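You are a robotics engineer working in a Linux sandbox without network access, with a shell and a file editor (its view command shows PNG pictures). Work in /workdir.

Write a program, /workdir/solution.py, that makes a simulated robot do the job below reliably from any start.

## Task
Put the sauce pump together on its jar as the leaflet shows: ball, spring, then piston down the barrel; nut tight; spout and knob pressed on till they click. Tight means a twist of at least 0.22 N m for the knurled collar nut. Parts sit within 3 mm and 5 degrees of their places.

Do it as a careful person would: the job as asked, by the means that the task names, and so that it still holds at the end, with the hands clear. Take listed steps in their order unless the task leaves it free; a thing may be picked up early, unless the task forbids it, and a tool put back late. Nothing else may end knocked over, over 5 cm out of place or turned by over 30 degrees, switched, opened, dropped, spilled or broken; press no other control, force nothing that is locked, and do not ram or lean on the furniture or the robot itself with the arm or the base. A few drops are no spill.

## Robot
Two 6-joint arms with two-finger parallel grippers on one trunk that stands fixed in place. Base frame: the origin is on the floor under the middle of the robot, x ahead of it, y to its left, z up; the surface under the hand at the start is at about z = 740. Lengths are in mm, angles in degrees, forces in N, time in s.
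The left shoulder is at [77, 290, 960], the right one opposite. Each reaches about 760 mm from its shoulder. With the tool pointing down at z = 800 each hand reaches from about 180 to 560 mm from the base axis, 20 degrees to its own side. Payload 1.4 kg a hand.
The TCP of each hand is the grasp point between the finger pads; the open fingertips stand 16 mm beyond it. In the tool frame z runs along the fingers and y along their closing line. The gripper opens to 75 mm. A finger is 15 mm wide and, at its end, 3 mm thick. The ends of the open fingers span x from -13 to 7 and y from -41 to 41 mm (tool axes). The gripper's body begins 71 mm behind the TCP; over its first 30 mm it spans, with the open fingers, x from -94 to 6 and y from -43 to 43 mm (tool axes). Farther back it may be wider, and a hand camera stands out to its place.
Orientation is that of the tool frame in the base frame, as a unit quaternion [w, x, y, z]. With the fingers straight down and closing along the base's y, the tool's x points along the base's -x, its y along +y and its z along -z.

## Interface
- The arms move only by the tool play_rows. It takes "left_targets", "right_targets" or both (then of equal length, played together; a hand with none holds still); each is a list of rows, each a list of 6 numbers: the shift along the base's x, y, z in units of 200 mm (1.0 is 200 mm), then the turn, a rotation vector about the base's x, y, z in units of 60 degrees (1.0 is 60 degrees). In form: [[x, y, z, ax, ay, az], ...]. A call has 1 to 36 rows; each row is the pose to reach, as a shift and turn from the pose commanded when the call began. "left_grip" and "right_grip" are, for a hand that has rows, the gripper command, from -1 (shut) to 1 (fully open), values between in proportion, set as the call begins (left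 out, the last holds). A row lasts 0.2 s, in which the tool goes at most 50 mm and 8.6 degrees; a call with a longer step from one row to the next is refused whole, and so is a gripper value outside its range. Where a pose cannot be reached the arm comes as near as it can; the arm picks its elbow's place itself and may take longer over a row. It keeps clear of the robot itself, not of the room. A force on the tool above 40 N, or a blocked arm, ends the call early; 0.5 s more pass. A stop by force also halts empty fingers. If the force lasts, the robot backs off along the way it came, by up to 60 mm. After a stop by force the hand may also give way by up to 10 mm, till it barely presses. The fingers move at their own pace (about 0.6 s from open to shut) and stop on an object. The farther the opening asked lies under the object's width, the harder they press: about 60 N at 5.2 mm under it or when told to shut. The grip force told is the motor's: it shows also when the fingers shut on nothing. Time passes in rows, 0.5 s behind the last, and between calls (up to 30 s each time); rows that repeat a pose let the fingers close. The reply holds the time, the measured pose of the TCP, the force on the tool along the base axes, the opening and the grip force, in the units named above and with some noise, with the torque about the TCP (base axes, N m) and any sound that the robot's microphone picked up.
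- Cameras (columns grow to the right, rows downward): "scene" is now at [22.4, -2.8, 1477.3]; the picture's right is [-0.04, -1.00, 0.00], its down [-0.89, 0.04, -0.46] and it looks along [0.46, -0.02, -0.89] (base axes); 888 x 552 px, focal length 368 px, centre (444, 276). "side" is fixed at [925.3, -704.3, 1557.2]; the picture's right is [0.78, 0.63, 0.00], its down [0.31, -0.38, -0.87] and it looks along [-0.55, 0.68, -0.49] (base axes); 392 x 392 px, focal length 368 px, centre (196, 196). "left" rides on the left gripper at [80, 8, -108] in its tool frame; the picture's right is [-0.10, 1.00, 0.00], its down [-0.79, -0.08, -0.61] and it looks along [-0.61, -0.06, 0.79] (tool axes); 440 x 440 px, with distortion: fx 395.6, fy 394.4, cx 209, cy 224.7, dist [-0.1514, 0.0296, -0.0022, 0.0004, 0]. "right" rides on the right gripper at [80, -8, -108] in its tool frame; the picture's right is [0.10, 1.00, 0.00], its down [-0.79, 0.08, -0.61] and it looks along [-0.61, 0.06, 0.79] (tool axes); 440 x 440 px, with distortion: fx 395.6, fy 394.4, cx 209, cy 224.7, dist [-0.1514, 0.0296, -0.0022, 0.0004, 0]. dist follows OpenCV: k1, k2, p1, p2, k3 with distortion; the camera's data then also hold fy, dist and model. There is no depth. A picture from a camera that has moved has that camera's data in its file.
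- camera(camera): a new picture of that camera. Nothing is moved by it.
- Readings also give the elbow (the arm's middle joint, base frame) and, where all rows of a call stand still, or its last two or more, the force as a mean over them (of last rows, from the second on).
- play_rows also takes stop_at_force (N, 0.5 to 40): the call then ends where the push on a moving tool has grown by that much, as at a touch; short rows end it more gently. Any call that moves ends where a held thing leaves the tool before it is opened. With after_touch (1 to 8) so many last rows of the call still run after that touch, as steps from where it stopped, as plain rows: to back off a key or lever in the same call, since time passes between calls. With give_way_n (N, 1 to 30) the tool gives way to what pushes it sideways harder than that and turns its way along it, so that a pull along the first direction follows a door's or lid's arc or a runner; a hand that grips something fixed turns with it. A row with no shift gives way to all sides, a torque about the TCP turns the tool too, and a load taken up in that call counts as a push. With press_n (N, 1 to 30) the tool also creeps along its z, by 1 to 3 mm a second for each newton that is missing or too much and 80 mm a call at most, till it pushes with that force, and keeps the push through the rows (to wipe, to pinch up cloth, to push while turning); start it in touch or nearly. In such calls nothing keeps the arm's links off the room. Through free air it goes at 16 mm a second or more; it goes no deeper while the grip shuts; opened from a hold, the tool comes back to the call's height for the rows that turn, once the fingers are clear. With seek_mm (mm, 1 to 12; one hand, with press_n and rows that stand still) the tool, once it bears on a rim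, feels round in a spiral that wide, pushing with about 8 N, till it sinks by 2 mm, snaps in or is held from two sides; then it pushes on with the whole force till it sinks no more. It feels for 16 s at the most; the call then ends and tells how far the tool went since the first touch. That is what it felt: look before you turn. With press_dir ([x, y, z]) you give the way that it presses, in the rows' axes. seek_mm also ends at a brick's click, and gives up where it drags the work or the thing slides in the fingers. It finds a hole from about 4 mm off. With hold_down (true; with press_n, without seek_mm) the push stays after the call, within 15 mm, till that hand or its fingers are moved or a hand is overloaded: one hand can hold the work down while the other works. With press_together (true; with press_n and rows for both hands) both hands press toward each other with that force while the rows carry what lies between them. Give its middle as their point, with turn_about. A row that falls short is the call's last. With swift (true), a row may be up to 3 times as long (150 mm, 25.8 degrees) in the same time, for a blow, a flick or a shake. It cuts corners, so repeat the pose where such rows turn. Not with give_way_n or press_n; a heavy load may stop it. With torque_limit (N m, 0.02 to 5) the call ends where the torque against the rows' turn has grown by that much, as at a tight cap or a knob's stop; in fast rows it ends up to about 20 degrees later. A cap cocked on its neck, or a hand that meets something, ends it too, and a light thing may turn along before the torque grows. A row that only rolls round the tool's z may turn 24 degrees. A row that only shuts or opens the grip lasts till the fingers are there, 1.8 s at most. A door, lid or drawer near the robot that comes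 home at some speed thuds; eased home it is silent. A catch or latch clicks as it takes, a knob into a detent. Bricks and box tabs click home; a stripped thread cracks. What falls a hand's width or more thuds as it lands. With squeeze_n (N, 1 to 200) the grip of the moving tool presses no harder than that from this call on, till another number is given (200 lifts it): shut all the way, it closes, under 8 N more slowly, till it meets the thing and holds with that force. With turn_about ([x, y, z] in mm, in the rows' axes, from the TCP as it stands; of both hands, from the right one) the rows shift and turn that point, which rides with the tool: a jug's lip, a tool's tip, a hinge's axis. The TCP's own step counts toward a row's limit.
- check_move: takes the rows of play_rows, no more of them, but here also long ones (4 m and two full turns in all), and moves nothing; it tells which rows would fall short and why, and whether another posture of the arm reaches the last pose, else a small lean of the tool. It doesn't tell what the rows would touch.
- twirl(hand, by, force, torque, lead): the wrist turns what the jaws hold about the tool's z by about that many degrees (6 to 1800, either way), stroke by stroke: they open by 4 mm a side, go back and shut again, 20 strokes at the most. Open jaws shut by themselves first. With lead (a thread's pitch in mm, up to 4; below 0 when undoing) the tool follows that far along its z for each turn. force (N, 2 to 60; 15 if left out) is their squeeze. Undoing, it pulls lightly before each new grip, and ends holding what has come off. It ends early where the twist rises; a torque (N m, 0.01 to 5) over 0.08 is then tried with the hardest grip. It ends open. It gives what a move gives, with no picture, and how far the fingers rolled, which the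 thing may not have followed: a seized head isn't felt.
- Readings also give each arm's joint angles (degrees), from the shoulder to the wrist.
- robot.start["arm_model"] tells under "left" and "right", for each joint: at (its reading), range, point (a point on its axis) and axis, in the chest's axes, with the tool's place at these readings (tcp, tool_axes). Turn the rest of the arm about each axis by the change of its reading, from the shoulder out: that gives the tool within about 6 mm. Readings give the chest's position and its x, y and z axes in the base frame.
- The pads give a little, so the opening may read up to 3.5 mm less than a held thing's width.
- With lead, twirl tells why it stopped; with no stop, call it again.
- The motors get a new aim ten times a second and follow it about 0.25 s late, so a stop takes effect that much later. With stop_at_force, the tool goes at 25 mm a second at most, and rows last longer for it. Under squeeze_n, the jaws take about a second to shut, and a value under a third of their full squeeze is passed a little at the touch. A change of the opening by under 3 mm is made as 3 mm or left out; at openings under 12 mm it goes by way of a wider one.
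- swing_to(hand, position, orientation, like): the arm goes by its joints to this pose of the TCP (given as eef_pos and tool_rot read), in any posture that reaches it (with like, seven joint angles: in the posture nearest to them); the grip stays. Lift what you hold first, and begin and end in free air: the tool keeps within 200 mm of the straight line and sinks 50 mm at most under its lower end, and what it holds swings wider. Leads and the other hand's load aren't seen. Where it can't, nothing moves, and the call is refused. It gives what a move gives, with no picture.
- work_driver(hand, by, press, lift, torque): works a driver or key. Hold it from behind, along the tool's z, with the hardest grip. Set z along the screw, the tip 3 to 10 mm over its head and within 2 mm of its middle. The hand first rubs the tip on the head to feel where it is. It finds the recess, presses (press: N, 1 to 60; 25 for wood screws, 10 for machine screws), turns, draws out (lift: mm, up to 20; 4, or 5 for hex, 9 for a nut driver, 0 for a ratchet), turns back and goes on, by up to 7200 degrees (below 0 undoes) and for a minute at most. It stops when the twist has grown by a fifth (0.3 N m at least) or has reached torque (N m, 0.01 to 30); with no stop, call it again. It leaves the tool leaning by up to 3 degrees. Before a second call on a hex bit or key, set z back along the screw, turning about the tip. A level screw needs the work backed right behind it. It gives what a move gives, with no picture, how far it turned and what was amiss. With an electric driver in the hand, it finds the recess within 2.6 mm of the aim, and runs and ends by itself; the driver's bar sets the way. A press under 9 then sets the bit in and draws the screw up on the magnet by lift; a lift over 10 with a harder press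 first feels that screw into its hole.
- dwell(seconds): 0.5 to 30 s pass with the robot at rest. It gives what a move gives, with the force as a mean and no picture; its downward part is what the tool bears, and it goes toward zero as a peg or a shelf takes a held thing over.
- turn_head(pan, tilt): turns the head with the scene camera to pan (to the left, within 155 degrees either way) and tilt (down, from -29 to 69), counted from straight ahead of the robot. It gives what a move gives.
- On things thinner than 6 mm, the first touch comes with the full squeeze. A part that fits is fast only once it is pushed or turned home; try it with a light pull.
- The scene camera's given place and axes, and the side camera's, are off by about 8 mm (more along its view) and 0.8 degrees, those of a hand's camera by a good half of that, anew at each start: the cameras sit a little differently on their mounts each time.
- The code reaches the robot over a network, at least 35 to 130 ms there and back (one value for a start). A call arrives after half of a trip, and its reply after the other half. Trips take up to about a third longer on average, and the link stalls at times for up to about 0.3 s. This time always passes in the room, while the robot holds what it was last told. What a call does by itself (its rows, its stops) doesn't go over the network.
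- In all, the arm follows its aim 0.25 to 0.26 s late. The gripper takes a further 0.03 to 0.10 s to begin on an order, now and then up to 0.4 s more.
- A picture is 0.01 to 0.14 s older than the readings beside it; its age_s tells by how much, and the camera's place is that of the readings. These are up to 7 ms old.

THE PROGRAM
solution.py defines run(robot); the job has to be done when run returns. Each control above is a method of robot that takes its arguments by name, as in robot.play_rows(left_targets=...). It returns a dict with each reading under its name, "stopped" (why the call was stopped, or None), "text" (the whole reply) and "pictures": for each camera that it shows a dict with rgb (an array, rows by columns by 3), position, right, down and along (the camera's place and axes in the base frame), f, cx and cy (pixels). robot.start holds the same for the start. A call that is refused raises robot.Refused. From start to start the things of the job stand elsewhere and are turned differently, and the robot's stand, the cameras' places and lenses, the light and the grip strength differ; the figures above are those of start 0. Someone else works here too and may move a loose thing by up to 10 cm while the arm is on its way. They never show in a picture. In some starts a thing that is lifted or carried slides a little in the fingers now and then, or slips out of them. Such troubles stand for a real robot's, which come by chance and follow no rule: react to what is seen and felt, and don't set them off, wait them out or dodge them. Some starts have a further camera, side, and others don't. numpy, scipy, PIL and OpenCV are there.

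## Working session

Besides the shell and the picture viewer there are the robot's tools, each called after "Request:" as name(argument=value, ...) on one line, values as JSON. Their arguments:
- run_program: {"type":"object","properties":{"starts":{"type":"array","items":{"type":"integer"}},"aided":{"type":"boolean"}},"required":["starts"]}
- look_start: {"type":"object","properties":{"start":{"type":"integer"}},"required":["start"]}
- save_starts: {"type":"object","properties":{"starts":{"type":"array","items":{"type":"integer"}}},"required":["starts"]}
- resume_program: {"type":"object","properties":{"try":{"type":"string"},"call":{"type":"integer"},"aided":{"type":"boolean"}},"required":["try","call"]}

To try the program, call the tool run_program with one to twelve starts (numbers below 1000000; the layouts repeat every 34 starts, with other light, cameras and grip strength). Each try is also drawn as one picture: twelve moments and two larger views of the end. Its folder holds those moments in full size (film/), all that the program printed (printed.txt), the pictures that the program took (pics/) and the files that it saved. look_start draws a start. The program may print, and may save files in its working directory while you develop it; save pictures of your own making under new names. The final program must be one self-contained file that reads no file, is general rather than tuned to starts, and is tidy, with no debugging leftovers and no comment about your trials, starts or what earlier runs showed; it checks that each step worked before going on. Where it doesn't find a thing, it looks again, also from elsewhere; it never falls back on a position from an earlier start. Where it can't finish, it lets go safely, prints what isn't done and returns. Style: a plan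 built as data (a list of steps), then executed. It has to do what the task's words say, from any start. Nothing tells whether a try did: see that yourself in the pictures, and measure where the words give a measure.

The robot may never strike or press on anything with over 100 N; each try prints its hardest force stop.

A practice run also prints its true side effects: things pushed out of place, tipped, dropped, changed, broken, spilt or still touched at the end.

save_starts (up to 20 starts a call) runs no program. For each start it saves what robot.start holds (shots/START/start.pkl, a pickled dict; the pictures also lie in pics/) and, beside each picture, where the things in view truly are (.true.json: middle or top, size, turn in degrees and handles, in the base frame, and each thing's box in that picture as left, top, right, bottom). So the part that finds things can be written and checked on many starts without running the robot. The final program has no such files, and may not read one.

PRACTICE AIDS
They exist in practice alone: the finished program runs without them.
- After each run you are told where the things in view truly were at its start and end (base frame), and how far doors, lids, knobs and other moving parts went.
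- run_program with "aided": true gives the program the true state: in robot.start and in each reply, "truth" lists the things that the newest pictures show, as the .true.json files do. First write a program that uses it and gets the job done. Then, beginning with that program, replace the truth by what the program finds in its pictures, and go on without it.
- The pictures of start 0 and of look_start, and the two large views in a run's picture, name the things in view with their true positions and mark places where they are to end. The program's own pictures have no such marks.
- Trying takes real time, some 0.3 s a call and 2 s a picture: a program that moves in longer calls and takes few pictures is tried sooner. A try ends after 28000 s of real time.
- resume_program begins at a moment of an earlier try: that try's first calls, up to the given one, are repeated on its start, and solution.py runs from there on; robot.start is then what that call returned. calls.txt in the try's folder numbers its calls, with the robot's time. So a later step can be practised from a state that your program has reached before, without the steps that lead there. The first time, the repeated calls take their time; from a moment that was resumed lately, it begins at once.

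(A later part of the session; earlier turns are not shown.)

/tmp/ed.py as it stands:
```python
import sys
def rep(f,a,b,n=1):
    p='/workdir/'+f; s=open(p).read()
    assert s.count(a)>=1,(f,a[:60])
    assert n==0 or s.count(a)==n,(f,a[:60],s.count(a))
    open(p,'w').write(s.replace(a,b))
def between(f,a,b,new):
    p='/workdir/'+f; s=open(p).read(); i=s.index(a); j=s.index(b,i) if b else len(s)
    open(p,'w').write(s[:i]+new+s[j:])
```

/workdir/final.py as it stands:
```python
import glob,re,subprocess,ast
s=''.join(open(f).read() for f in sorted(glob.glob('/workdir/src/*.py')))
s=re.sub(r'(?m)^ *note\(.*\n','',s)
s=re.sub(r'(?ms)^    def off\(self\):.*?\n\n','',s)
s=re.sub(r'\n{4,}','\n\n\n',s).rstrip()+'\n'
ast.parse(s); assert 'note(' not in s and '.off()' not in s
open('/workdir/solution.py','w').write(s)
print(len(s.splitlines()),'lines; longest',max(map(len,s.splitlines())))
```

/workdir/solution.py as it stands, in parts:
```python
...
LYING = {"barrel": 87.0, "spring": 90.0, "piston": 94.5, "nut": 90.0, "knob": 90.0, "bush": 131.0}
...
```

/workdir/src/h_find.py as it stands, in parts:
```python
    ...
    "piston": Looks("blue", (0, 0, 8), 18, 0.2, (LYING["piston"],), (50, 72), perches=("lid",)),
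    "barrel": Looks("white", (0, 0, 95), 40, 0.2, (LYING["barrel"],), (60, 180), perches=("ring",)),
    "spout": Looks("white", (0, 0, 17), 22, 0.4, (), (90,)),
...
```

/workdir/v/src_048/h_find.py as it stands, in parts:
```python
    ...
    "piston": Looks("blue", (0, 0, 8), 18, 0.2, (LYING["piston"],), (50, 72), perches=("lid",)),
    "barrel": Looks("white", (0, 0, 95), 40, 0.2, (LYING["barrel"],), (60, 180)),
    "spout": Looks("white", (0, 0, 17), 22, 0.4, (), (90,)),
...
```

```bash
cd /workdir && cat src/j_hands.py
```

```text
# ---------------------------------------------------------------- handling

HIDDEN = ("ball", "spring")  # these cannot be seen once they are in place
STAGES = np.array([17.0, 30, 50, 72])  # depths below a mouth at which a part's progress is checked
PRESS_FORCES = (10, 14, 18, 22, 26, 30, 34)
CLICKS = ("snap", "click")
WATCHES = ((0.0, 32), (35.0, 45), (-35.0, 20))  # turn and pitch of the watching camera
LAG = 7.0     # of the soft arm behind its command
PITCH = 3.0   # of the nut's thread
TIGHT = 0.42  # N m read at the hand; friction in the wrist is part of that


class Hands:
    """Takes parts, and keeps track of the one that is held."""

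    def __init__(self, robot):
        self.rig = Rig(robot)
        self.belief, self.space = self.rig.belief, Space(self.rig)
        self.eyes, self.planner = Eyes(self.rig, self.space), Planner(self.space)
        self.scout = Scout(self.eyes)
        self.held, self.grasp, self.fitted = None, None, {}
        self.misfits = 0  # how often the part has refused to go in since it was picked up
        self.watches = dict.fromkeys(PARTS, 0)
        self.missed = {}  # where a part was believed to be when the hand's camera did not show it

    def grips(self, hand, hold):
        return -4.5 < self.rig.gap(hand) - hold.width < 3.5

    def in_seat(self, name, seat):
        """A part's pose as seen from a seat."""
        return inverse(self.planner.seat_pose(seat)) @ self.belief.where(name)

    def sits(self, name, seat):
        """Whether a part, as it was last seen, is in its seat; if so, the estimate is drawn to that."""
        X = self.in_seat(name, seat)
        note("seated", name, X[:3, 3], tilt_of(X), heading(X[:3, 0]))
        if norm(X[:2, 3]) > 3 or abs(X[2, 3]) > 2.8 or tilt_of(X) > 5:
            return False
        H = self.belief.relative(name, seat.holder)[1][:5]
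        self.belief.insist(H, np.r_[-X[:3, 3], rotvec(turn_onto(X[:3, 2], UP))[:2]], [0.5, 0.5, 0.6, 0.8, 0.8])
        return True

    def check_still_there(self, name, hand):
        """Fails if the hand's camera should show the part and does not, unless that was so before."""
        fit, place = self.eyes.look(hand).get(name), self.scout.middle(name)
        if fit and not fit.accepted:
            self.belief.loosen(name, spread_of(2, 1, 1.5, 3 if SHAPES[name].turns or name in LYING else 0))
            fit = self.eyes.track(self.eyes.picture, [name], 0.48).get(name)
        if fit and not fit.accepted and norm(place - self.missed.get(name, 0)) > 4:
            self.missed[name] = place
            self.eyes.sure.discard(name)
            raise Failed(f"the {name} is not where it was")
        self.scout.lay_flat(name)

    def pick(self, name, grasp, lift):
        rig, belief, hand, hold = self.rig, self.belief, grasp.hand, grasp.hold

        def tool_at(height):
            return raised(belief.where(name) @ grasp.ready, height)

        self.planner.tried.append((name, hand, tool_at(0)))
        self.space.reach(hand, [tool_at(APPROACH[-1]), tool_at(0)])
        rig.set_gap(hand, grasp.opening, 200)
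        belief.loosen(name, spread_of(0.8, 0, 0, 1.0 if SHAPES[name].turns else 0))
        self.check_still_there(name, hand)
        rig.go(hand, rig.line(hand, tool_at(16)), 20)
        self.check_still_there(name, hand)
        rig.settle(hand, tool_at(0), 0.8)
        note("at grasp", name, difference(belief.tool(hand), tool_at(0)))
        rig.set_gap(hand, 0, hold.squeeze)
        note("gap", rig.gap(hand), rig.squeeze(hand))
        if not self.grips(hand, hold):
            self.eyes.sure.discard(name)
            self.scout.bare_tee |= name == "ball"
            raise Failed(f"the fingers did not close on the {name}")
        self.planner.taken_from, self.misfits = belief.where(name), 0
        T = inverse(belief.tool(hand)) @ belief.where(name)
        R = turn_onto(T[:3, 2], unit(T[:3, 2] * [1, 0, 1])) @ T[:3, :3]
        belief.put(name, pose(R, place_of(T, hold.middle) * [1, 0, 1] - R @ hold.middle),
                   np.diag(np.square([0.5, 0.2, 0.5, 0.5, 0.5, 0.5])), hand)
        self.held, self.grasp = name, grasp
        rig.rise(hand, lift)
        self.look_at_load([hand], 0.7 + abs(grasp.swing) / 15)
        self.scout.bare_tee |= name == "ball"

    def slide_out(self, name):
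        """Slides a cornered part into the open with the tips of the shut fingers."""
        hand, T, shift = self.planner.shove(name)
        note("== shove", name, hand, T[:3, 3], angle_between(T[:3, 2], -UP), shift)
        self.planner.tried.append((name, hand, T))
        self.rig.set_gap(hand, 0, 15)
        self.space.reach(hand, [raised(T, APPROACH[-1]), T])
        self.eyes.look(hand)
        self.rig.settle(hand, raised(T, 14), 1.5)
        self.rig.settle(hand, T, 1.0)
        self.eyes.sure.discard(name)
        self.belief.place(name, shifted(self.belief.where(name), shift), spread_of(8, 1, 3, 20))
        self.rig.go(hand, self.rig.line(hand, shifted(T, shift + LAG * unit(shift))), 4)
        self.rig.go(hand, self.rig.line(hand, raised(shifted(T, shift - 5 * unit(shift)), APPROACH[-1])), 14)
        self.space.park(hand)
        self.rig.set_gap(hand, OPEN, 200)

    def loosen_grip(self, amount):
        """Allows for the held part having slid and swung between the pads."""
        T, hold = self.belief.value[self.held], self.grasp.hold
        lever = moved_to(place_of(T, hold.middle), T[:3, 3])
        slide = lever @ np.diag(np.square([1.0, 0.08, 1.0, 0.2, 2.2, 0.2])) @ lever.T
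        spin = np.r_[0, 0, 0, T[:3, 2]] * (1.2 if SHAPES[self.held].turns else 0.1)
        self.belief.loosen(self.held, amount ** 2 * (slide + np.outer(spin, spin)))

    def follow_load(self, picture, may_have_slid):
        """Matches the held part; it counts as having slid only if that explains the picture far better."""
        name, before = self.held, self.belief.P.copy()
        if may_have_slid:
            stayed = self.eyes.agreement(picture, name)
            self.loosen_grip(4)
            slid = self.eyes.agreement(picture, name)
            if slid < max(0.7, stayed + (0.2 if name == "spring" else 0.08)):
                self.belief.P = before
            note("load", picture.camera, stayed, slid)
        return self.eyes.sees(self.eyes.track(picture, [name], 0.6), name)

    def look_at_load(self, cameras, slack):
        """Measures how the part sits in the hand, and lists what else was seen."""
        name, seen, followed = self.held, set(), False
        if not self.grips(self.grasp.hand, self.grasp.hold):
            raise Failed(f"the {name} has slipped out")
        self.loosen_grip(slack)
        for camera in cameras:
            seen.update(thing for thing, fit in self.eyes.look(camera, without=name).items() if fit.accepted)
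            if name != "ball":
                followed |= self.follow_load(self.eyes.picture, not followed)
        note("in hand", difference(self.belief.value[name], inverse(self.grasp.T)), self.rig.gap(self.grasp.hand))
        return seen

    def let_go(self, hand, gap, holder=None):
        """Opens the fingers; a part that they held is taken to stay about where it is."""
        name, self.held = self.held, None
        self.belief.place(name, self.belief.where(name), spread_of(1, 2.5, 1.5, 1.5), like=name, holder=holder)
        self.rig.set_gap(hand, gap, 200)

    def free_hands(self):
        """After a mishap: a hand that is empty or holds a part that is fast opens, and both go up."""
        if self.held in self.fitted:
            self.let_go(self.grasp.hand, self.grasp.opening, self.fitted[self.held].holder)
        if self.held and not self.grips(self.grasp.hand, self.grasp.hold):
            name = self.held
            self.let_go(self.grasp.hand, self.grasp.opening)
            self.eyes.sure.discard(name)
        for hand in BASES:
            if not self.space.load(hand):
                self.rig.set_gap(hand, self.rig.opening[hand], 200)
            self.space.back_off(hand)


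class Fitting:
    """The held part on its way into a seat."""

    def __init__(self, hands, seat):
        self.hands, self.seat = hands, seat
        self.rig, self.belief, self.planner = hands.rig, hands.belief, hands.planner
        self.name, self.hand, self.hold = hands.held, hands.grasp.hand, hands.grasp.hold
        held = replace(hands.grasp, T=inverse(self.belief.value[self.name]))
        _, self.spin, self.drop = self.planner.best_put(self.name, held, seat)
        self.cameras, self.let_go_at = [self.hand], None

    def tool_at(self, height):
        """The tool's pose that holds the part so high over its seat."""
        seat = self.seat
        T = self.planner.seat_pose(seat) @ pose(p=height * seat.T[2, :3])
        if seat.guide:
            tip = place_of(self.belief.where(seat.guide), SHAPES[seat.guide].points[:, 2].max() * UP)
            aside = place_of(inverse(T), tip) * [1, 1, 0]
            T = T @ pose(p=aside * ramp(height, 0.1 * seat.mouth, 0.8 * seat.mouth))
        return spun(T, self.spin, inverse(self.belief.value[self.name]))

    def in_seat(self):
        return self.hands.in_seat(self.name, self.seat)

    def height(self):
        return self.in_seat()[:3, 3] @ self.seat.T[2, :3]

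    def off(self):
        X = self.in_seat()
        return np.r_[X[:3, 3], X[:2, 2] / RAD, heading(X[:3, 0])]

    def motors_at(self, height):
        return self.belief.motors_for(self.hand, self.tool_at(height))[0]

    def shoulder_stroke(self, depth):
        """The turn of the shoulder that lowers the part by depth; the other joints stay stuck."""
        reach = norm((self.planner.seat_pose(self.seat)[:3, 3] - BASES[self.hand])[:2]) - SHOULDER[0]
        return np.array([0, depth / reach / RAD, 0, 0, 0, 0])

    def watch(self):
        """Brings the other hand's camera to see the seat from the side, each time in another way."""
        belief, other, eyes = self.belief, OTHER[self.hand], self.hands.eyes
        tools = np.array([self.tool_at(self.seat.mouth + 28), self.tool_at(self.drop)])
        point = place_of(self.planner.seat_pose(self.seat), (self.seat.mouth + 8) * UP)
        turn, pitch = WATCHES[self.hands.watches[self.name] % len(WATCHES)]
        self.hands.watches[self.name] += 1
        sight = about(2, turn) @ tools[0, :3, :3] @ belief.value[self.hand][:3, 2]
        postures = list(belief.motors_for(self.hand, tools)[0])
        goals = eyes.viewpoints(other, point, 170, 330, 40, postures, sight, pitch)
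        self.cameras = [self.hand, other if self.hands.space.travel_to_any(other, goals) else "scene"]

    def approach(self):
        mouth = self.seat.mouth
        over = mouth + (28 if self.belief.motors_for(self.hand, self.tool_at(mouth + 28))[1] > 3 else 14)
        self.planner.tried.append((self.name, self.hand, self.tool_at(0)))
        self.hands.space.reach(self.hand, [self.tool_at(over), self.tool_at(self.drop)])
        if self.seat.holder:
            self.watch()
        self.look(0.5)

    def look(self, slack):
        """Measures part and seat anew, and fails if the jar is not where it was."""
        seen = self.hands.look_at_load(self.cameras, slack)
        stack = {"jar", "lid", self.seat.holder, self.seat.guide} - {self.name}
        if self.seat.holder and not stack & seen and not self.hands.eyes.sees(self.hands.eyes.look("scene"), "jar"):
            self.hands.eyes.sure.discard("jar")
            raise Failed("the jar is not where it was")

    def align(self):
        """Brings the part, by eye, to just over the mouth."""
        belief, hand = self.belief, self.hand
        for rounds in range(4):
            aim = belief.arm_at(hand, self.motors_at(self.seat.mouth) - self.shoulder_stroke(5))[2]
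            miss = difference(belief.where(self.name), aim @ belief.value[self.name])
            note("miss", miss)
            if rounds and norm(miss[:2]) < 0.55 + 0.2 * rounds and abs(miss[2]) < 2 and norm(miss[3:]) < 2.5:
                return
            self.rig.settle(hand, aim, 0.5, belief.value[self.name][:3, 3])
            self.look(0.15)

    def sinks_to(self, height, wiggles):
        """Whether the part gets down to this height, if need be with wiggling under a light push."""
        for size in wiggles:
            if self.height() > height:
                # A level hand tips up under the push, so it also draws the part toward its wrist.
                ahead = self.belief.tool(self.hand)[:3, 2] * [1, 1, 0]
                force, point = -UP - 0.8 * ahead * norm(ahead) ** 3, self.belief.where(self.name)[:3, 3]
                motors = self.rig.pushing(self.hand, self.rig.commanded(self.hand), point, force)
                self.rig.play(self.hand, self.rig.shake(motors, size))
                note("wiggle", self.off(), self.rig.force(self.hand))
        return self.height() <= height

    def enter(self):
        """Lowers the part through the mouth; tells whether it went in."""
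        mouth, way = self.seat.mouth, self.seat.mouth - self.drop
        aim, stroke = self.rig.commanded(self.hand), self.shoulder_stroke(5 + min(way + 3, 11))
        self.rig.play(self.hand, [aim + share * stroke for share in (0.2, 0.4, 0.6, 0.8, 1, 1)])
        note("entry", self.off(), self.rig.force(self.hand), "drop", self.drop)
        return self.sinks_to(mouth - min(6.5, way - 3), (0.5, 0.9)) or self.height() < mouth - 3

    def lower(self, spare):
        """Goes on down, in stages, to where the fingers let go; tells whether the part gets there."""
        stages = [(height, height + 7) for height in self.seat.mouth - STAGES if height > self.drop + 4]
        for height, enough in [*stages, (self.drop - 2, self.drop + spare)]:
            if self.height() > height + 3:
                self.rig.go(self.hand, self.rig.line(self.hand, self.tool_at(height)), 8)
                note("down", self.off(), self.rig.force(self.hand))
            if not self.sinks_to(enough, (0.4, 0.7, 0.9)):
                return False
        return True

    def insert(self, spare=2.5):
        self.rig.sounds.clear()
        self.approach()
        for _ in range(3):
            self.align()
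            if self.enter() and self.lower(spare):
                return
            self.rig.go(self.hand, self.rig.line(self.hand, self.tool_at(self.seat.mouth + 14)), 10)
            self.belief.loosen(self.seat.guide or self.seat.holder, spread_of(1.2, 0.3, 0.5, 0.3))
            self.watch()
            self.look(2.0)
        self.hands.misfits += 1
        raise Failed(f"the {self.name} did not go into its place")

    def press_till_click(self):
        """Gives the part ever harder pushes; tells whether it has clicked home."""
        rig, hand = self.rig, self.hand
        rest, point = self.motors_at(self.height()), self.belief.where(self.name)[:3, 3] + 12 * UP
        rig.go(hand, [rig.pushing(hand, rest, point, -4 * UP)], 10)
        for peak in PRESS_FORCES:
            if rig.heard(*CLICKS):
                break
            rising = np.linspace(4.0, peak, int(peak / 4) + 1)
            try:
                rig.play(hand, [rig.pushing(hand, rest, point, -force * UP)
                                for force in [*rising, peak, *rising[::-1]]])
            except Failed:
                if not rig.heard(*CLICKS):
                    raise
            note("press", peak, self.off(), rig.force(hand))
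        return rig.heard(*CLICKS)

    def ease_off(self):
        self.rig.go(self.hand, [self.motors_at(0.5)], 10, hold=2)
        note("pressed", self.off(), self.rig.force(self.hand))

    def set_down(self):
        """Stands or lays the part on the board."""
        self.approach()
        self.rig.settle(self.hand, self.tool_at(self.drop + 5), 1.0)
        self.look(0.5)
        self.rig.go(self.hand, self.rig.line(self.hand, self.tool_at(self.drop - 2)), 4)
        note("set down", self.off(), self.rig.force(self.hand))
        self.sinks_to(self.drop + 2, (0.3,))

    def release(self):
        """Lets go and draws back; the part is expected in its seat."""
        seat, belief, self.let_go_at = self.seat, self.belief, self.in_seat()
        X = pose(about(2, heading(self.let_go_at[:3, 0])))
        self.hands.let_go(self.hand, min(self.hold.width + 13, OPEN))
        belief.place(self.name, self.planner.seat_pose(seat) @ X, spread_of(1, 2, 1.2, 2), seat.holder, seat.holder)
        self.rig.rise(self.hand, 24)

    def verify(self):
        """Fails unless a camera shows the part in its seat."""
        name, eyes, scout = self.name, self.hands.eyes, self.hands.scout
        seen = [eyes.sees(eyes.look(camera), name) for camera in self.cameras]
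        for pitch in (35, 50):
            if not any(seen):
                self.belief.loosen(name, spread_of(2, 5, 5, 4))
                eyes.sure.discard(name)
                picture = scout.look_at(scout.middle(name), 190, 330, 40, pitch=pitch,
                                        apart=self.belief.where(eyes.picture.camera)[:3, 2])
                seen.append(picture is not None and eyes.sees(eyes.track(picture, [name], 0.62), name))
        if not any(seen):
            raise Failed(f"the {name} is not to be seen in its place")
        eyes.sure.add(name)
        if not self.hands.sits(name, self.seat):
            raise Failed(f"the {name} does not sit in its place")

    def verify_fall(self):
        """Fails unless the ball was heard to land or let go inside the bore, or the spring has sunk from sight."""
        name, eyes, place = self.name, self.hands.eyes, self.let_go_at[:3, 3]
        in_bore = norm(place[:2]) < 4 and place[2] < self.seat.mouth + 4
        if name == "ball" and not (in_bore or self.rig.heard("thud")):
            eyes.sure.discard(name)
            raise Failed("the ball may have missed the barrel")
        if name == "spring":
            self.belief.value[name] = shifted(self.belief.value[name], self.drop * UP)
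            note("left behind", [eyes.agreement(eyes.shoot(c), name) for c in self.cameras])
            if all(eyes.agreement(eyes.shoot(camera), name) > 0.7 for camera in self.cameras):
                raise Failed("the spring sticks out of the barrel")
        self.hands.scout.lose(name)

    def straighten(self):
        """Turns the seated part, if need be, until it points as its seat does."""
        hands, rig, belief, name = self.hands, self.rig, self.belief, self.name
        for _ in range(3):
            belief.loosen(name, spread_of(0.3, 0.3, 0.3, 4))
            self.verify()
            if abs(heading(self.in_seat()[:3, 0])) < 2.3:
                return
            rig.settle(self.hand, belief.where(name) @ hands.grasp.T, 1.0)
            rig.set_gap(self.hand, 0, self.hold.squeeze)
            belief.place(name, belief.where(name), spread_of(0.3, 0.3, 0.3, 0.3), like=name, holder=self.hand)
            hands.held = name
            rig.go(self.hand, [self.motors_at(0)], 4)
            self.release()
        raise Failed(f"the {name} does not point the right way")


class Screwing:
    """A nut being turned down its thread. The light grip slips before the thread can strip."""

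    def __init__(self, hands, name, seat):
        self.hands, self.name, self.seat = hands, name, seat
        self.rig, self.belief, self.planner = hands.rig, hands.belief, hands.planner
        self.grasp, self.spins = self.planner.strokes(name, max(self.height(), 0))
        self.hand, self.span = self.grasp.hand, self.spins[0] - self.spins[-1]
        self.at, self.squeeze = len(self.spins) // 2, self.grasp.hold.squeeze
        note("== strokes", self.hand, "lean", angle_between(self.grasp.T[:3, 2], -UP), self.span, "height", self.height())

    def height(self):
        return self.hands.in_seat(self.name, self.seat)[2, 3]

    def tools(self, sinking):
        """The tool's poses along a stroke that begins at the nut's present height."""
        heights = np.maximum(self.height() - sinking * (self.spins[0] - self.spins) / 360 * PITCH, 0)
        centre = self.planner.seat_pose(self.seat)[:3, 3]
        return shifted(spun(pose(p=centre), self.spins, self.grasp.T), np.outer(heights - 0.5, UP))

    def approach(self):
        self.hands.space.park(OTHER[self.hand])
        self.rig.set_gap(self.hand, OPEN, 200)
        self.hands.space.reach(self.hand, [shifted(self.tools(False)[self.at], 14 * UP)])
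        self.hands.eyes.look(self.hand)

    def stroke(self):
        """Takes the nut and turns it as far as the wrist goes; gives the greatest twist felt."""
        rig, belief, hand = self.rig, self.belief, self.hand
        back = belief.motors_for(hand, self.tools(False)[self.at::-1])[0]
        rig.settle(hand, self.tools(False)[0], 1.5, by_way_of=back)
        rig.set_gap(hand, 0, self.squeeze)
        if not self.hands.grips(hand, self.grasp.hold):
            raise Failed(f"the fingers did not close on the {self.name}")
        path, twists, self.at = belief.motors_for(hand, self.tools(True))[0], [0.0], 0
        free = np.sum(self.spins[0] - self.spins < (self.height() - 0.55) / PITCH * 360)
        while self.at < len(path) - 1 and twists[-1] < TIGHT and np.sum(np.array(twists) > 0.2) < 3:
            end = max(self.at + 1, free - 1)
            rig.go(hand, path[self.at + 1:end + 1])
            twists.append(rig.twist(hand))
            self.at = end
        note("stroke", self.height(), np.array(twists) * 100, rig.gap(hand), rig.squeeze(hand), rig.force(hand))
        twist = max(twists)
        if twist > 0.2 or rig.squeeze(hand) < 11:
            self.squeeze = min(self.squeeze + 4, 36)
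        rig.set_gap(hand, OPEN, 200)
        sunk = np.clip((self.spins[0] - self.spins[self.at]) / 360 * PITCH, 0, max(self.height(), 0))
        belief.value[self.name] = shifted(belief.value[self.name], -sunk * UP)
        belief.loosen(self.name, spread_of(0.1, 0.5, 0.3, 0))
        self.hands.eyes.look(hand)
        return twist
```

```bash
cd /workdir && cat > /tmp/e2.py <<'EOF'
exec(open('/workdir/dev/ed.py').read())
rep('src/h_find.py','''(LYING["barrel"],), (60, 180), perches=("ring",)),''','''(LYING["barrel"],), (60, 180)),''')
EOF
python3 /tmp/e2.py && diff -r v/src_048 src; ./build.sh dev/hooks.py && ls runs/048_start371/cp* && grep -n "STEP" runs/048_start371/log.txt | tail -5 | cut -c1-140; grep -n "^\[57[0-9]\]\|^\[58[0-9]\]" runs/048_start371/log.txt | head -14 | cut -c1-150; cat >> solution.py <<'EOF'
RESUME=['/workdir/runs/048_start371/cp09_577.pkl']; MORE=1; LIMIT=500
EOF
```

```text
diff -r v/src_048/h_find.py src/h_find.py
39a40
>         rest = about(1, 0.0 if tilt else STANDING.get(name, 0.0))
41c42
<             yield about(2, yaw + edge) @ about(0, float(tilt)) @ about(2, -float(edge))
---
>             yield about(2, yaw + edge) @ about(0, float(tilt)) @ about(2, -float(edge)) @ rest
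runs/048_start371/cp01_46.pkl
runs/048_start371/cp02_100.pkl
runs/048_start371/cp02_123.pkl
runs/048_start371/cp03_223.pkl
runs/048_start371/cp04_254.pkl
runs/048_start371/cp05_299.pkl
runs/048_start371/cp05_323.pkl
runs/048_start371/cp06_371.pkl
runs/048_start371/cp07_416.pkl
runs/048_start371/cp07_440.pkl
runs/048_start371/cp08_487.pkl
runs/048_start371/cp09_556.pkl
runs/048_start371/cp09_577.pkl
runs/048_start371/cp10_940.pkl
runs/048_start371/cp11_978.pkl
runs/048_start371/cp12_983.pkl
360:[416] #### STEP 7 set the nut on the lid's neck t 854.4 real 2506
418:[487] #### STEP 8 screw the nut tight t 972.9 real 2617
439:[556] #### STEP 9 press the spout on, over the label t 1135.2 real 2780
774:[940] #### STEP 10 press the knob on t 2297.1 real 4051
810:[978] #### STEP 11 take the hands away t 2363.5 real 4122
451:[573] REPLY play_rows None heard: thud
452:[573] DROPPED spout from [ 475.  -185.7  889.5]
453:[573] TRACE 
454:[573] PRINT press the spout on, over the label: INJECTED drop
455:[578] pic 137 scene jar 0.91/0 lid 0.93/3 board 0.94/0 nut 0.92/0 ring 0.91/0 bush 0.88/0 piston 0.83/0 knob 0.88/0 tee 0.88/0 peg 0.89/0 leaflet 
456:[582] pic 138 scene jar 0.91/0 lid 0.93/2 board 0.94/0 nut 0.92/0 ring 0.91/0 bush 0.87/0 piston 0.80/0 knob 0.88/0 tee 0.88/0 peg 0.89/0 leaflet 
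457:[585] pic 139 right board 0.87/1 knob 0.90/0
458:[585] pic 139 right !spout 0.19/8
459:[585] find spout 0.20 (array([ 460.5, -258.5,  788. ]), 88)
460:[588] pic 140 right board 0.87/1 knob 0.87/1
461:[588] pic 140 right !spout 0.13/9
462:[588] find spout 0.02 (array([ 478.7, -396.7,  753.9]), 0)
```

Request:
resume_program(try="048_start371", call=577, aided=true)

```text
start 371: the program ran to its end; ended at 1298 s after 61 calls; force stops 0; side effects: none; picture: runs/049_start371/film.png
truly, at the start (base frame, mm): sauce pump jar middle [356.0, -47.0, 810.0], turned -66.0 degrees; pump lid middle [506.0, 276.0, 766.0], turned 51.0 degrees; pump barrel middle [278.0, 206.0, 805.0], turned 120.0 degrees; steel valve ball middle [327.0, 147.0, 772.0], turned -89.0 degrees; pump spring middle [353.0, 272.0, 782.0], turned -16.0 degrees; pump piston middle [510.0, -130.0, 793.0], turned 165.0 degrees; yellow guide bush middle [394.0, 149.0, 762.0], turned -81.0 degrees; knurled collar nut middle [348.0, -298.0, 765.0], turned -77.0 degrees; pump spout middle [467.0, -335.0, 779.0], turned -69.0 degrees; brown pump knob middle [420.0, -241.0, 760.0], turned -16.0 degrees; green pump board middle [410.0, -11.0, 759.0], turned -89.0 degrees
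truly, at the end (base frame, mm): sauce pump jar middle [356.0, -47.0, 810.0], turned -66.0 degrees; pump lid middle [356.0, -46.0, 878.0], turned -67.0 degrees; pump barrel middle [356.0, -46.0, 849.0], turned 36.0 degrees; pump spring middle [356.0, -46.0, 850.0], turned -65.0 degrees; pump piston middle [355.0, -47.0, 926.0], turned -146.0 degrees; yellow guide bush middle [356.0, -47.0, 910.0], turned -105.0 degrees; knurled collar nut middle [356.0, -46.0, 898.0], turned 19.0 degrees; pump spout middle [316.0, -63.0, 971.0], turned -67.0 degrees; brown pump knob middle [420.0, -241.0, 760.0], turned -16.0 degrees; green pump board middle [410.0, -11.0, 759.0], turned -89.0 degrees
The pump is together.
```

```bash
cd /workdir && python3 final.py && cp solution.py v/cand_050.py && wc solution.py && python3 -m pyflakes solution.py 2>&1 | head; sed -n 1,45p solution.py; grep -n "note(\|traceback\|open(\|pickle\|truth\|TODO\|debug" solution.py | head; grep -n -i "#.*\(trial\|start \|run \|earlier\|tried\|practice\)" solution.py | head; awk 'length>118' solution.py | wc -l
```

```text
3186 lines; longest 116
  3186  18442 156281 solution.py
python3.13: No module named pyflakes
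"""Assembles the sauce pump on its jar with two arms.

Every part has a geometric model. Fitting the models to the pictures feeds one
Kalman filter that holds the parts' poses together with the errors of the arms'
joints and of the cameras' mounts. Grasps and paths are planned against that
estimate, and PLAN, at the end of the file, lists the steps.
Lengths are in mm, angles in degrees, forces in N.
"""
import functools
import itertools
from dataclasses import dataclass, replace

import cv2
import numpy as np
from scipy.spatial import ConvexHull
from scipy.spatial.transform import Rotation

TABLE_Z = 740.0
BOARD_Z = 750.0
UP = np.array([0.0, 0.0, 1.0])
RAD = np.pi / 180


class Failed(Exception):
    """A step did not work this time; it may be tried again."""


class NoWay(Failed):
    """An arm cannot get there as things stand; nothing has moved."""


# ---------------------------------------------------------------- geometry

def norm(v, keepdims=False):
    return np.sqrt(np.sum(np.square(v), axis=-1, keepdims=keepdims))


def unit(v):
    v = np.asarray(v, float)
    return v / np.maximum(norm(v, keepdims=True), 1e-9)


def ramp(value, low, high):
    return np.clip((value - low) / (high - low), 0, 1)

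0
```

Request:
run_program(starts=[400,401,402,403,404,405,406,407,408,409,410,411])

```text
start 400: the program ran to its end; ended at 1023 s after 553 calls; force stops 0; side effects: none; picture: runs/050_start400/film.png
truly, at the start (base frame, mm): sauce pump jar middle [305.0, 153.0, 810.0], turned 4.0 degrees; pump lid middle [480.0, 408.0, 766.0], turned -177.0 degrees; pump barrel middle [616.0, 30.0, 759.0], turned 103.0 degrees; steel valve ball middle [318.0, 282.0, 772.0], turned -91.0 degrees; pump spring middle [437.0, 516.0, 782.0], turned 120.0 degrees; pump piston middle [259.0, -28.0, 793.0], turned 36.0 degrees; yellow guide bush middle [536.0, -91.0, 762.0], turned 10.0 degrees; knurled collar nut middle [265.0, -160.0, 765.0], turned 62.0 degrees; pump spout middle [444.0, -204.0, 779.0], turned -71.0 degrees; brown pump knob middle [296.0, -244.0, 760.0], turned -164.0 degrees; green pump board middle [396.0, 121.0, 759.0], turned -91.0 degrees
truly, at the end (base frame, mm): sauce pump jar middle [305.0, 153.0, 810.0], turned 3.0 degrees; pump lid middle [305.0, 153.0, 878.0], turned -177.0 degrees; pump barrel middle [304.0, 154.0, 849.0], turned -152.0 degrees; pump piston middle [304.0, 154.0, 925.0], turned 58.0 degrees; yellow guide bush middle [304.0, 154.0, 910.0], turned 41.0 degrees; knurled collar nut middle [305.0, 153.0, 898.0], turned 87.0 degrees; pump spout middle [307.0, 112.0, 971.0], turned 4.0 degrees; brown pump knob middle [304.0, 154.0, 993.0], turned -131.0 degrees
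The pump is together.

start 401: the program ran to its end; ended at 959 s after 529 calls; force stops 0; side effects: none; picture: runs/050_start401/film.png
truly, at the start (base frame, mm): sauce pump jar middle [425.0, 34.0, 810.0], turned -153.0 degrees; pump lid middle [402.0, 387.0, 766.0], turned 138.0 degrees; pump barrel middle [344.0, 202.0, 805.0], turned 76.0 degrees; steel valve ball middle [265.0, 210.0, 772.0], turned -90.0 degrees; pump spring middle [459.0, 151.0, 782.0], turned -111.0 degrees; pump piston middle [493.0, -121.0, 793.0], turned 145.0 degrees; yellow guide bush middle [390.0, -88.0, 762.0], turned 105.0 degrees; knurled collar nut middle [228.0, -211.0, 765.0], turned 85.0 degrees; pump spout middle [396.0, -274.0, 779.0], turned -70.0 degrees; brown pump knob middle [207.0, -379.0, 757.0], turned -169.0 degrees; green pump board middle [345.0, 50.0, 759.0], turned -90.0 degrees; sauce pump leaflet middle [679.0, 236.0, 873.0], turned -102.0 degrees
truly, at the end (base frame, mm): sauce pump jar middle [425.0, 34.0, 810.0], turned -154.0 degrees; pump lid middle [425.0, 34.0, 878.0], turned 26.0 degrees; pump barrel middle [425.0, 34.0, 849.0], turned 58.0 degrees; pump spring middle [425.0, 34.0, 850.0], turned -43.0 degrees; pump piston middle [425.0, 34.0, 925.0], turned 164.0 degrees; yellow guide bush middle [425.0, 34.0, 910.0], turned 87.0 degrees; knurled collar nut middle [425.0, 34.0, 898.0], turned 169.0 degrees; pump spout middle [405.0, 71.0, 971.0], turned -153.0 degrees; brown pump knob middle [425.0, 34.0, 993.0], turned -38.0 degrees
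The pump is together.

start 402: the program ran to its end; ended at 1057 s after 563 calls; force stops 0; side effects: none; picture: runs/050_start402/film.png
truly, at the start (base frame, mm): sauce pump jar middle [383.0, 98.0, 810.0], turned -72.0 degrees; pump lid middle [368.0, 440.0, 766.0], turned 45.0 degrees; pump barrel middle [395.0, 240.0, 805.0], turned -136.0 degrees; steel valve ball middle [265.0, 210.0, 772.0], turned -90.0 degrees; pump spring middle [223.0, 68.0, 782.0], turned 160.0 degrees; pump piston middle [357.0, -61.0, 793.0], turned -67.0 degrees; yellow guide bush middle [294.0, -45.0, 762.0], turned -126.0 degrees; knurled collar nut middle [409.0, -189.0, 765.0], turned -97.0 degrees; pump spout middle [396.0, -274.0, 779.0], turned -70.0 degrees; brown pump knob middle [222.0, -260.0, 760.0], turned -100.0 degrees; green pump board middle [345.0, 50.0, 759.0], turned -90.0 degrees
truly, at the end (base frame, mm): sauce pump jar middle [383.0, 98.0, 810.0], turned -72.0 degrees; pump lid middle [383.0, 98.0, 878.0], turned -73.0 degrees; pump barrel middle [383.0, 98.0, 849.0], turned -154.0 degrees; pump spring middle [383.0, 99.0, 850.0], turned -179.0 degrees; pump piston middle [383.0, 99.0, 925.0], turned -48.0 degrees; yellow guide bush middle [383.0, 99.0, 910.0], turned -95.0 degrees; knurled collar nut middle [383.0, 98.0, 898.0], turned -90.0 degrees; pump spout middle [343.0, 86.0, 971.0], turned -72.0 degrees; brown pump knob middle [383.0, 99.0, 993.0], turned -45.0 degrees
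slide the bush down the rod: the bush is not where it was
press the spout on, over the label: the right arm does not reach
The pump is together.

start 403: the program ran to its end; ended at 1287 s after 646 calls; force stops 0; side effects: none; picture: runs/050_start403/film.png
truly, at the start (base frame, mm): sauce pump jar middle [386.0, 19.0, 810.0], turned 38.0 degrees; pump lid middle [452.0, 335.0, 766.0], turned 60.0 degrees; pump barrel middle [203.0, 188.0, 805.0], turned 140.0 degrees; steel valve ball middle [268.0, 230.0, 772.0], turned -89.0 degrees; pump spring middle [200.0, 82.0, 782.0], turned 15.0 degrees; pump piston middle [495.0, 105.0, 793.0], turned -71.0 degrees; yellow guide bush middle [320.0, 223.0, 762.0], turned 93.0 degrees; knurled collar nut middle [233.0, -211.0, 765.0], turned -61.0 degrees; pump spout middle [403.0, -253.0, 779.0], turned -69.0 degrees; brown pump knob middle [451.0, -320.0, 760.0], turned 96.0 degrees; green pump board middle [349.0, 71.0, 759.0], turned -89.0 degrees
truly, at the end (base frame, mm): sauce pump jar middle [386.0, 19.0, 810.0], turned 38.0 degrees; pump lid middle [386.0, 19.0, 878.0], turned 37.0 degrees; pump barrel middle [386.0, 18.0, 849.0], turned 148.0 degrees; pump spring middle [387.0, 19.0, 850.0], turned 58.0 degrees; pump piston middle [386.0, 18.0, 925.0], turned -85.0 degrees; yellow guide bush middle [387.0, 18.0, 910.0], turned 64.0 degrees; knurled collar nut middle [386.0, 19.0, 898.0], turned 19.0 degrees; pump spout middle [412.0, -15.0, 971.0], turned 38.0 degrees; brown pump knob middle [386.0, 18.0, 993.0], turned 141.0 degrees
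put the spring down the barrel: the left arm was stopped: stopped in row 6 (left hand): the held thing left the tool; the commanded pose is now the measured one
The pump is together.

start 404: the program ran to its end; ended at 1198 s after 627 calls; force stops 0; side effects: none; picture: runs/050_start404/film.png
truly, at the start (base frame, mm): sauce pump jar middle [450.0, 83.0, 810.0], turned 159.0 degrees; pump lid middle [514.0, 395.0, 766.0], turned -6.0 degrees; pump barrel middle [529.0, 247.0, 805.0], turned -127.0 degrees; steel valve ball middle [415.0, 210.0, 772.0], turned -90.0 degrees; pump spring middle [346.0, -1.0, 782.0], turned 175.0 degrees; pump piston middle [712.0, -81.0, 749.0], turned -97.0 degrees; yellow guide bush middle [533.0, -46.0, 762.0], turned -19.0 degrees; knurled collar nut middle [433.0, -367.0, 765.0], turned -174.0 degrees; pump spout middle [546.0, -274.0, 779.0], turned -70.0 degrees; brown pump knob middle [363.0, -233.0, 760.0], turned -116.0 degrees; green pump board middle [495.0, 50.0, 759.0], turned -90.0 degrees
truly, at the end (base frame, mm): sauce pump jar middle [450.0, 83.0, 810.0], turned 159.0 degrees; pump lid middle [450.0, 83.0, 878.0], turned -22.0 degrees; pump barrel middle [450.0, 84.0, 849.0], turned -156.0 degrees; pump spring middle [451.0, 83.0, 850.0], turned 142.0 degrees; pump piston middle [451.0, 84.0, 925.0], turned -26.0 degrees; yellow guide bush middle [450.0, 84.0, 910.0], turned -46.0 degrees; knurled collar nut middle [450.0, 83.0, 898.0], turned -132.0 degrees; pump spout middle [466.0, 123.0, 971.0], turned 159.0 degrees; brown pump knob middle [451.0, 84.0, 993.0], turned -84.0 degrees
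lay the lid on the jar: the lid is not where it was
put the piston down the barrel: the right arm was stopped: stopped in row 6 (right hand): the held thing left the tool; the commanded pose is now the measured one
The pump is together.

start 405: the program ran to its end; ended at 956 s after 521 calls; force stops 0; side effects: none; picture: runs/050_start405/film.png
truly, at the start (base frame, mm): sauce pump jar middle [356.0, -46.0, 810.0], turned -66.0 degrees; pump lid middle [506.0, 277.0, 766.0], turned 51.0 degrees; pump barrel middle [278.0, 206.0, 805.0], turned 120.0 degrees; steel valve ball middle [327.0, 147.0, 772.0], turned -89.0 degrees; pump spring middle [353.0, 273.0, 782.0], turned -16.0 degrees; pump piston middle [510.0, -129.0, 793.0], turned 165.0 degrees; yellow guide bush middle [394.0, 149.0, 762.0], turned -81.0 degrees; knurled collar nut middle [348.0, -298.0, 765.0], turned -77.0 degrees; pump spout middle [467.0, -335.0, 779.0], turned -69.0 degrees; brown pump knob middle [420.0, -241.0, 760.0], turned -16.0 degrees; green pump board middle [410.0, -11.0, 759.0], turned -89.0 degrees
truly, at the end (base frame, mm): sauce pump jar middle [356.0, -46.0, 810.0], turned -66.0 degrees; pump lid middle [356.0, -46.0, 878.0], turned -67.0 degrees; pump barrel middle [355.0, -46.0, 849.0], turned 94.0 degrees; pump spring middle [355.0, -46.0, 850.0], turned -65.0 degrees; pump piston middle [355.0, -46.0, 926.0], turned 175.0 degrees; yellow guide bush middle [355.0, -46.0, 910.0], turned -106.0 degrees; knurled collar nut middle [356.0, -46.0, 898.0], turned -53.0 degrees; pump spout middle [316.0, -62.0, 971.0], turned -68.0 degrees; brown pump knob middle [355.0, -46.0, 993.0], turned 6.0 degrees
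The pump is together.

start 406: the program ran to its end; ended at 2127 s after 1319 calls; force stops 0; side effects: none; picture: runs/050_start406/film.png
truly, at the start (base frame, mm): sauce pump jar middle [476.0, 50.0, 810.0], turned -177.0 degrees; pump lid middle [449.0, 468.0, 766.0], turned 124.0 degrees; pump barrel middle [505.0, 296.0, 805.0], turned 147.0 degrees; steel valve ball middle [315.0, 260.0, 772.0], turned -90.0 degrees; pump spring middle [366.0, 352.0, 782.0], turned -69.0 degrees; pump piston middle [611.0, 184.0, 749.0], turned -93.0 degrees; yellow guide bush middle [231.0, 200.0, 756.0], turned 159.0 degrees; knurled collar nut middle [372.0, -141.0, 765.0], turned 160.0 degrees; pump spout middle [446.0, -224.0, 779.0], turned -70.0 degrees; brown pump knob middle [265.0, -331.0, 756.0], turned 123.0 degrees; green pump board middle [395.0, 100.0, 759.0], turned -90.0 degrees; sauce pump leaflet middle [670.0, 422.0, 873.0], turned -91.0 degrees
truly, at the end (base frame, mm): sauce pump jar middle [475.0, 53.0, 810.0], turned -178.0 degrees; pump lid middle [463.0, 317.0, 776.0], turned 9.0 degrees; pump barrel middle [464.0, 318.0, 805.0], turned -147.0 degrees; steel valve ball middle [526.0, 457.0, 757.0], turned 14.0 degrees; pump spring middle [473.0, 50.0, 798.0], turned -107.0 degrees; pump piston middle [456.0, 76.0, 809.0], turned -13.0 degrees; yellow guide bush middle [231.0, 200.0, 756.0], turned 160.0 degrees; knurled collar nut middle [372.0, -141.0, 765.0], turned 160.0 degrees; pump spout middle [446.0, -224.0, 779.0], turned -70.0 degrees; brown pump knob middle [265.0, -331.0, 756.0], turned 123.0 degrees
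put the piston down the barrel: the piston is not to be seen in its place
put the piston down the barrel: the piston was not found
put the piston down the barrel: the piston was not found
put the piston down the barrel: the piston was not found
put the piston down the barrel: the piston was not found
put the piston down the barrel: the piston was not found
put the piston down the barrel: the piston was not found
put the piston down the barrel: the piston was not found
put the piston down the barrel: the piston was not found
put the piston down the barrel: the piston was not found
not done: put the piston down the barrel; slide the bush down the rod; set the nut on the lid's neck; screw the nut tight; press the spout on, over the label; press the knob on; take the hands away

start 407: the program ran to its end; ended at 1162 s after 589 calls; force stops 0; side effects: none; picture: runs/050_start407/film.png
truly, at the start (base frame, mm): sauce pump jar middle [352.0, 85.0, 810.0], turned -94.0 degrees; pump lid middle [519.0, 389.0, 766.0], turned -82.0 degrees; pump barrel middle [507.0, -7.0, 805.0], turned -136.0 degrees; steel valve ball middle [353.0, 247.0, 772.0], turned -88.0 degrees; pump spring middle [381.0, 303.0, 782.0], turned 107.0 degrees; pump piston middle [665.0, -36.0, 749.0], turned -111.0 degrees; yellow guide bush middle [297.0, -64.0, 762.0], turned -105.0 degrees; knurled collar nut middle [455.0, -151.0, 765.0], turned -159.0 degrees; pump spout middle [501.0, -233.0, 779.0], turned -68.0 degrees; brown pump knob middle [466.0, -315.0, 760.0], turned 8.0 degrees; green pump board middle [439.0, 90.0, 759.0], turned -88.0 degrees
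truly, at the end (base frame, mm): sauce pump jar middle [352.0, 86.0, 810.0], turned -94.0 degrees; pump lid middle [352.0, 86.0, 878.0], turned -94.0 degrees; pump barrel middle [352.0, 86.0, 849.0], turned -145.0 degrees; pump spring middle [352.0, 85.0, 850.0], turned 70.0 degrees; pump piston middle [352.0, 86.0, 925.0], turned 3.0 degrees; yellow guide bush middle [352.0, 86.0, 910.0], turned -85.0 degrees; knurled collar nut middle [352.0, 86.0, 898.0], turned -138.0 degrees; pump spout middle [310.0, 88.0, 971.0], turned -93.0 degrees; brown pump knob middle [352.0, 86.0, 993.0], turned 65.0 degrees
put the piston down the barrel: the right arm was stopped: stopped in row 6 (right hand): the held thing left the tool; the commanded pose is now the measured one
The pump is together.

start 408: the program ran to its end; ended at 1068 s after 563 calls; force stops 0; side effects: none; picture: runs/050_start408/film.png
truly, at the start (base frame, mm): sauce pump jar middle [465.0, -15.0, 810.0], turned -85.0 degrees; pump lid middle [518.0, 331.0, 766.0], turned 149.0 degrees; pump barrel middle [362.0, 383.0, 805.0], turned 107.0 degrees; steel valve ball middle [308.0, 215.0, 772.0], turned -90.0 degrees; pump spring middle [249.0, 255.0, 782.0], turned 58.0 degrees; pump piston middle [512.0, 127.0, 793.0], turned 74.0 degrees; yellow guide bush middle [426.0, -142.0, 762.0], turned 41.0 degrees; knurled collar nut middle [269.0, -189.0, 765.0], turned -61.0 degrees; pump spout middle [440.0, -269.0, 779.0], turned -70.0 degrees; brown pump knob middle [257.0, -352.0, 760.0], turned -46.0 degrees; green pump board middle [389.0, 55.0, 759.0], turned -90.0 degrees
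truly, at the end (base frame, mm): sauce pump jar middle [465.0, -16.0, 810.0], turned -85.0 degrees; pump lid middle [465.0, -16.0, 878.0], turned 94.0 degrees; pump barrel middle [465.0, -15.0, 849.0], turned 62.0 degrees; pump spring middle [465.0, -15.0, 850.0], turned 26.0 degrees; pump piston middle [464.0, -15.0, 925.0], turned 58.0 degrees; yellow guide bush middle [465.0, -15.0, 910.0], turned 69.0 degrees; knurled collar nut middle [465.0, -16.0, 898.0], turned -109.0 degrees; pump spout middle [423.0, -18.0, 971.0], turned -85.0 degrees; brown pump knob middle [464.0, -15.0, 993.0], turned 66.0 degrees
The pump is together.

start 409: the program ran to its end; ended at 902 s after 502 calls; force stops 0; side effects: none; picture: runs/050_start409/film.png
truly, at the start (base frame, mm): sauce pump jar middle [494.0, 118.0, 810.0], turned -20.0 degrees; pump lid middle [382.0, 474.0, 766.0], turned 40.0 degrees; pump barrel middle [531.0, 254.0, 805.0], turned -53.0 degrees; steel valve ball middle [309.0, 260.0, 772.0], turned -87.0 degrees; pump spring middle [280.0, 64.0, 782.0], turned 38.0 degrees; pump piston middle [371.0, 225.0, 793.0], turned -99.0 degrees; yellow guide bush middle [278.0, -59.0, 762.0], turned 31.0 degrees; knurled collar nut middle [291.0, -289.0, 765.0], turned 108.0 degrees; pump spout middle [462.0, -218.0, 779.0], turned -67.0 degrees; brown pump knob middle [510.0, -284.0, 760.0], turned -28.0 degrees; green pump board middle [397.0, 104.0, 759.0], turned -87.0 degrees
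truly, at the end (base frame, mm): sauce pump jar middle [494.0, 118.0, 810.0], turned -20.0 degrees; pump lid middle [494.0, 119.0, 878.0], turned -21.0 degrees; pump barrel middle [494.0, 119.0, 849.0], turned -81.0 degrees; pump piston middle [493.0, 118.0, 925.0], turned -114.0 degrees; yellow guide bush middle [494.0, 119.0, 910.0], turned 65.0 degrees; knurled collar nut middle [494.0, 119.0, 898.0], turned 141.0 degrees; pump spout middle [479.0, 79.0, 971.0], turned -21.0 degrees; brown pump knob middle [493.0, 118.0, 993.0], turned 17.0 degrees
The pump is together.

start 410: the program ran to its end; ended at 855 s after 463 calls; force stops 0; side effects: none; picture: runs/050_start410/film.png
truly, at the start (base frame, mm): sauce pump jar middle [298.0, 121.0, 810.0], turned -17.0 degrees; pump lid middle [478.0, 456.0, 766.0], turned -99.0 degrees; pump barrel middle [220.0, 304.0, 805.0], turned -90.0 degrees; steel valve ball middle [278.0, 283.0, 772.0], turned -87.0 degrees; pump spring middle [328.0, 328.0, 782.0], turned -166.0 degrees; pump piston middle [373.0, -1.0, 793.0], turned 114.0 degrees; yellow guide bush middle [475.0, 149.0, 762.0], turned 178.0 degrees; knurled collar nut middle [257.0, -120.0, 765.0], turned 65.0 degrees; pump spout middle [431.0, -195.0, 779.0], turned -67.0 degrees; brown pump knob middle [335.0, -111.0, 760.0], turned -151.0 degrees; green pump board middle [365.0, 127.0, 759.0], turned -87.0 degrees
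truly, at the end (base frame, mm): sauce pump jar middle [298.0, 121.0, 810.0], turned -17.0 degrees; pump lid middle [298.0, 121.0, 878.0], turned 163.0 degrees; pump barrel middle [298.0, 120.0, 849.0], turned -161.0 degrees; pump spring middle [299.0, 120.0, 850.0], turned 145.0 degrees; pump piston middle [298.0, 120.0, 925.0], turned 128.0 degrees; yellow guide bush middle [298.0, 120.0, 910.0], turned -180.0 degrees; knurled collar nut middle [298.0, 121.0, 898.0], turned 84.0 degrees; pump spout middle [285.0, 80.0, 971.0], turned -17.0 degrees; brown pump knob middle [298.0, 120.0, 993.0], turned -126.0 degrees
The pump is together.

start 411: the program ran to its end; ended at 948 s after 513 calls; force stops 0; side effects: none; picture: runs/050_start411/film.png
truly, at the start (base frame, mm): sauce pump jar middle [432.0, 63.0, 810.0], turned 80.0 degrees; pump lid middle [440.0, 449.0, 766.0], turned -30.0 degrees; pump barrel middle [273.0, 308.0, 805.0], turned 137.0 degrees; steel valve ball middle [286.0, 253.0, 772.0], turned -90.0 degrees; pump spring middle [307.0, 450.0, 782.0], turned 59.0 degrees; pump piston middle [224.0, 31.0, 793.0], turned 101.0 degrees; yellow guide bush middle [242.0, -45.0, 762.0], turned -172.0 degrees; knurled collar nut middle [358.0, -139.0, 765.0], turned 54.0 degrees; pump spout middle [417.0, -231.0, 779.0], turned -70.0 degrees; brown pump knob middle [318.0, -225.0, 760.0], turned -91.0 degrees; green pump board middle [366.0, 94.0, 759.0], turned -90.0 degrees; sauce pump leaflet middle [709.0, 294.0, 873.0], turned -75.0 degrees
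truly, at the end (base frame, mm): sauce pump jar middle [432.0, 63.0, 810.0], turned 80.0 degrees; pump lid middle [433.0, 63.0, 878.0], turned -100.0 degrees; pump barrel middle [433.0, 63.0, 849.0], turned 126.0 degrees; pump spring middle [434.0, 63.0, 850.0], turned -1.0 degrees; pump piston middle [433.0, 63.0, 925.0], turned 127.0 degrees; yellow guide bush middle [434.0, 62.0, 910.0], turned -137.0 degrees; knurled collar nut middle [433.0, 63.0, 898.0], turned 68.0 degrees; pump spout middle [474.0, 56.0, 971.0], turned 81.0 degrees; brown pump knob middle [433.0, 63.0, 993.0], turned -65.0 degrees
The pump is together.
```

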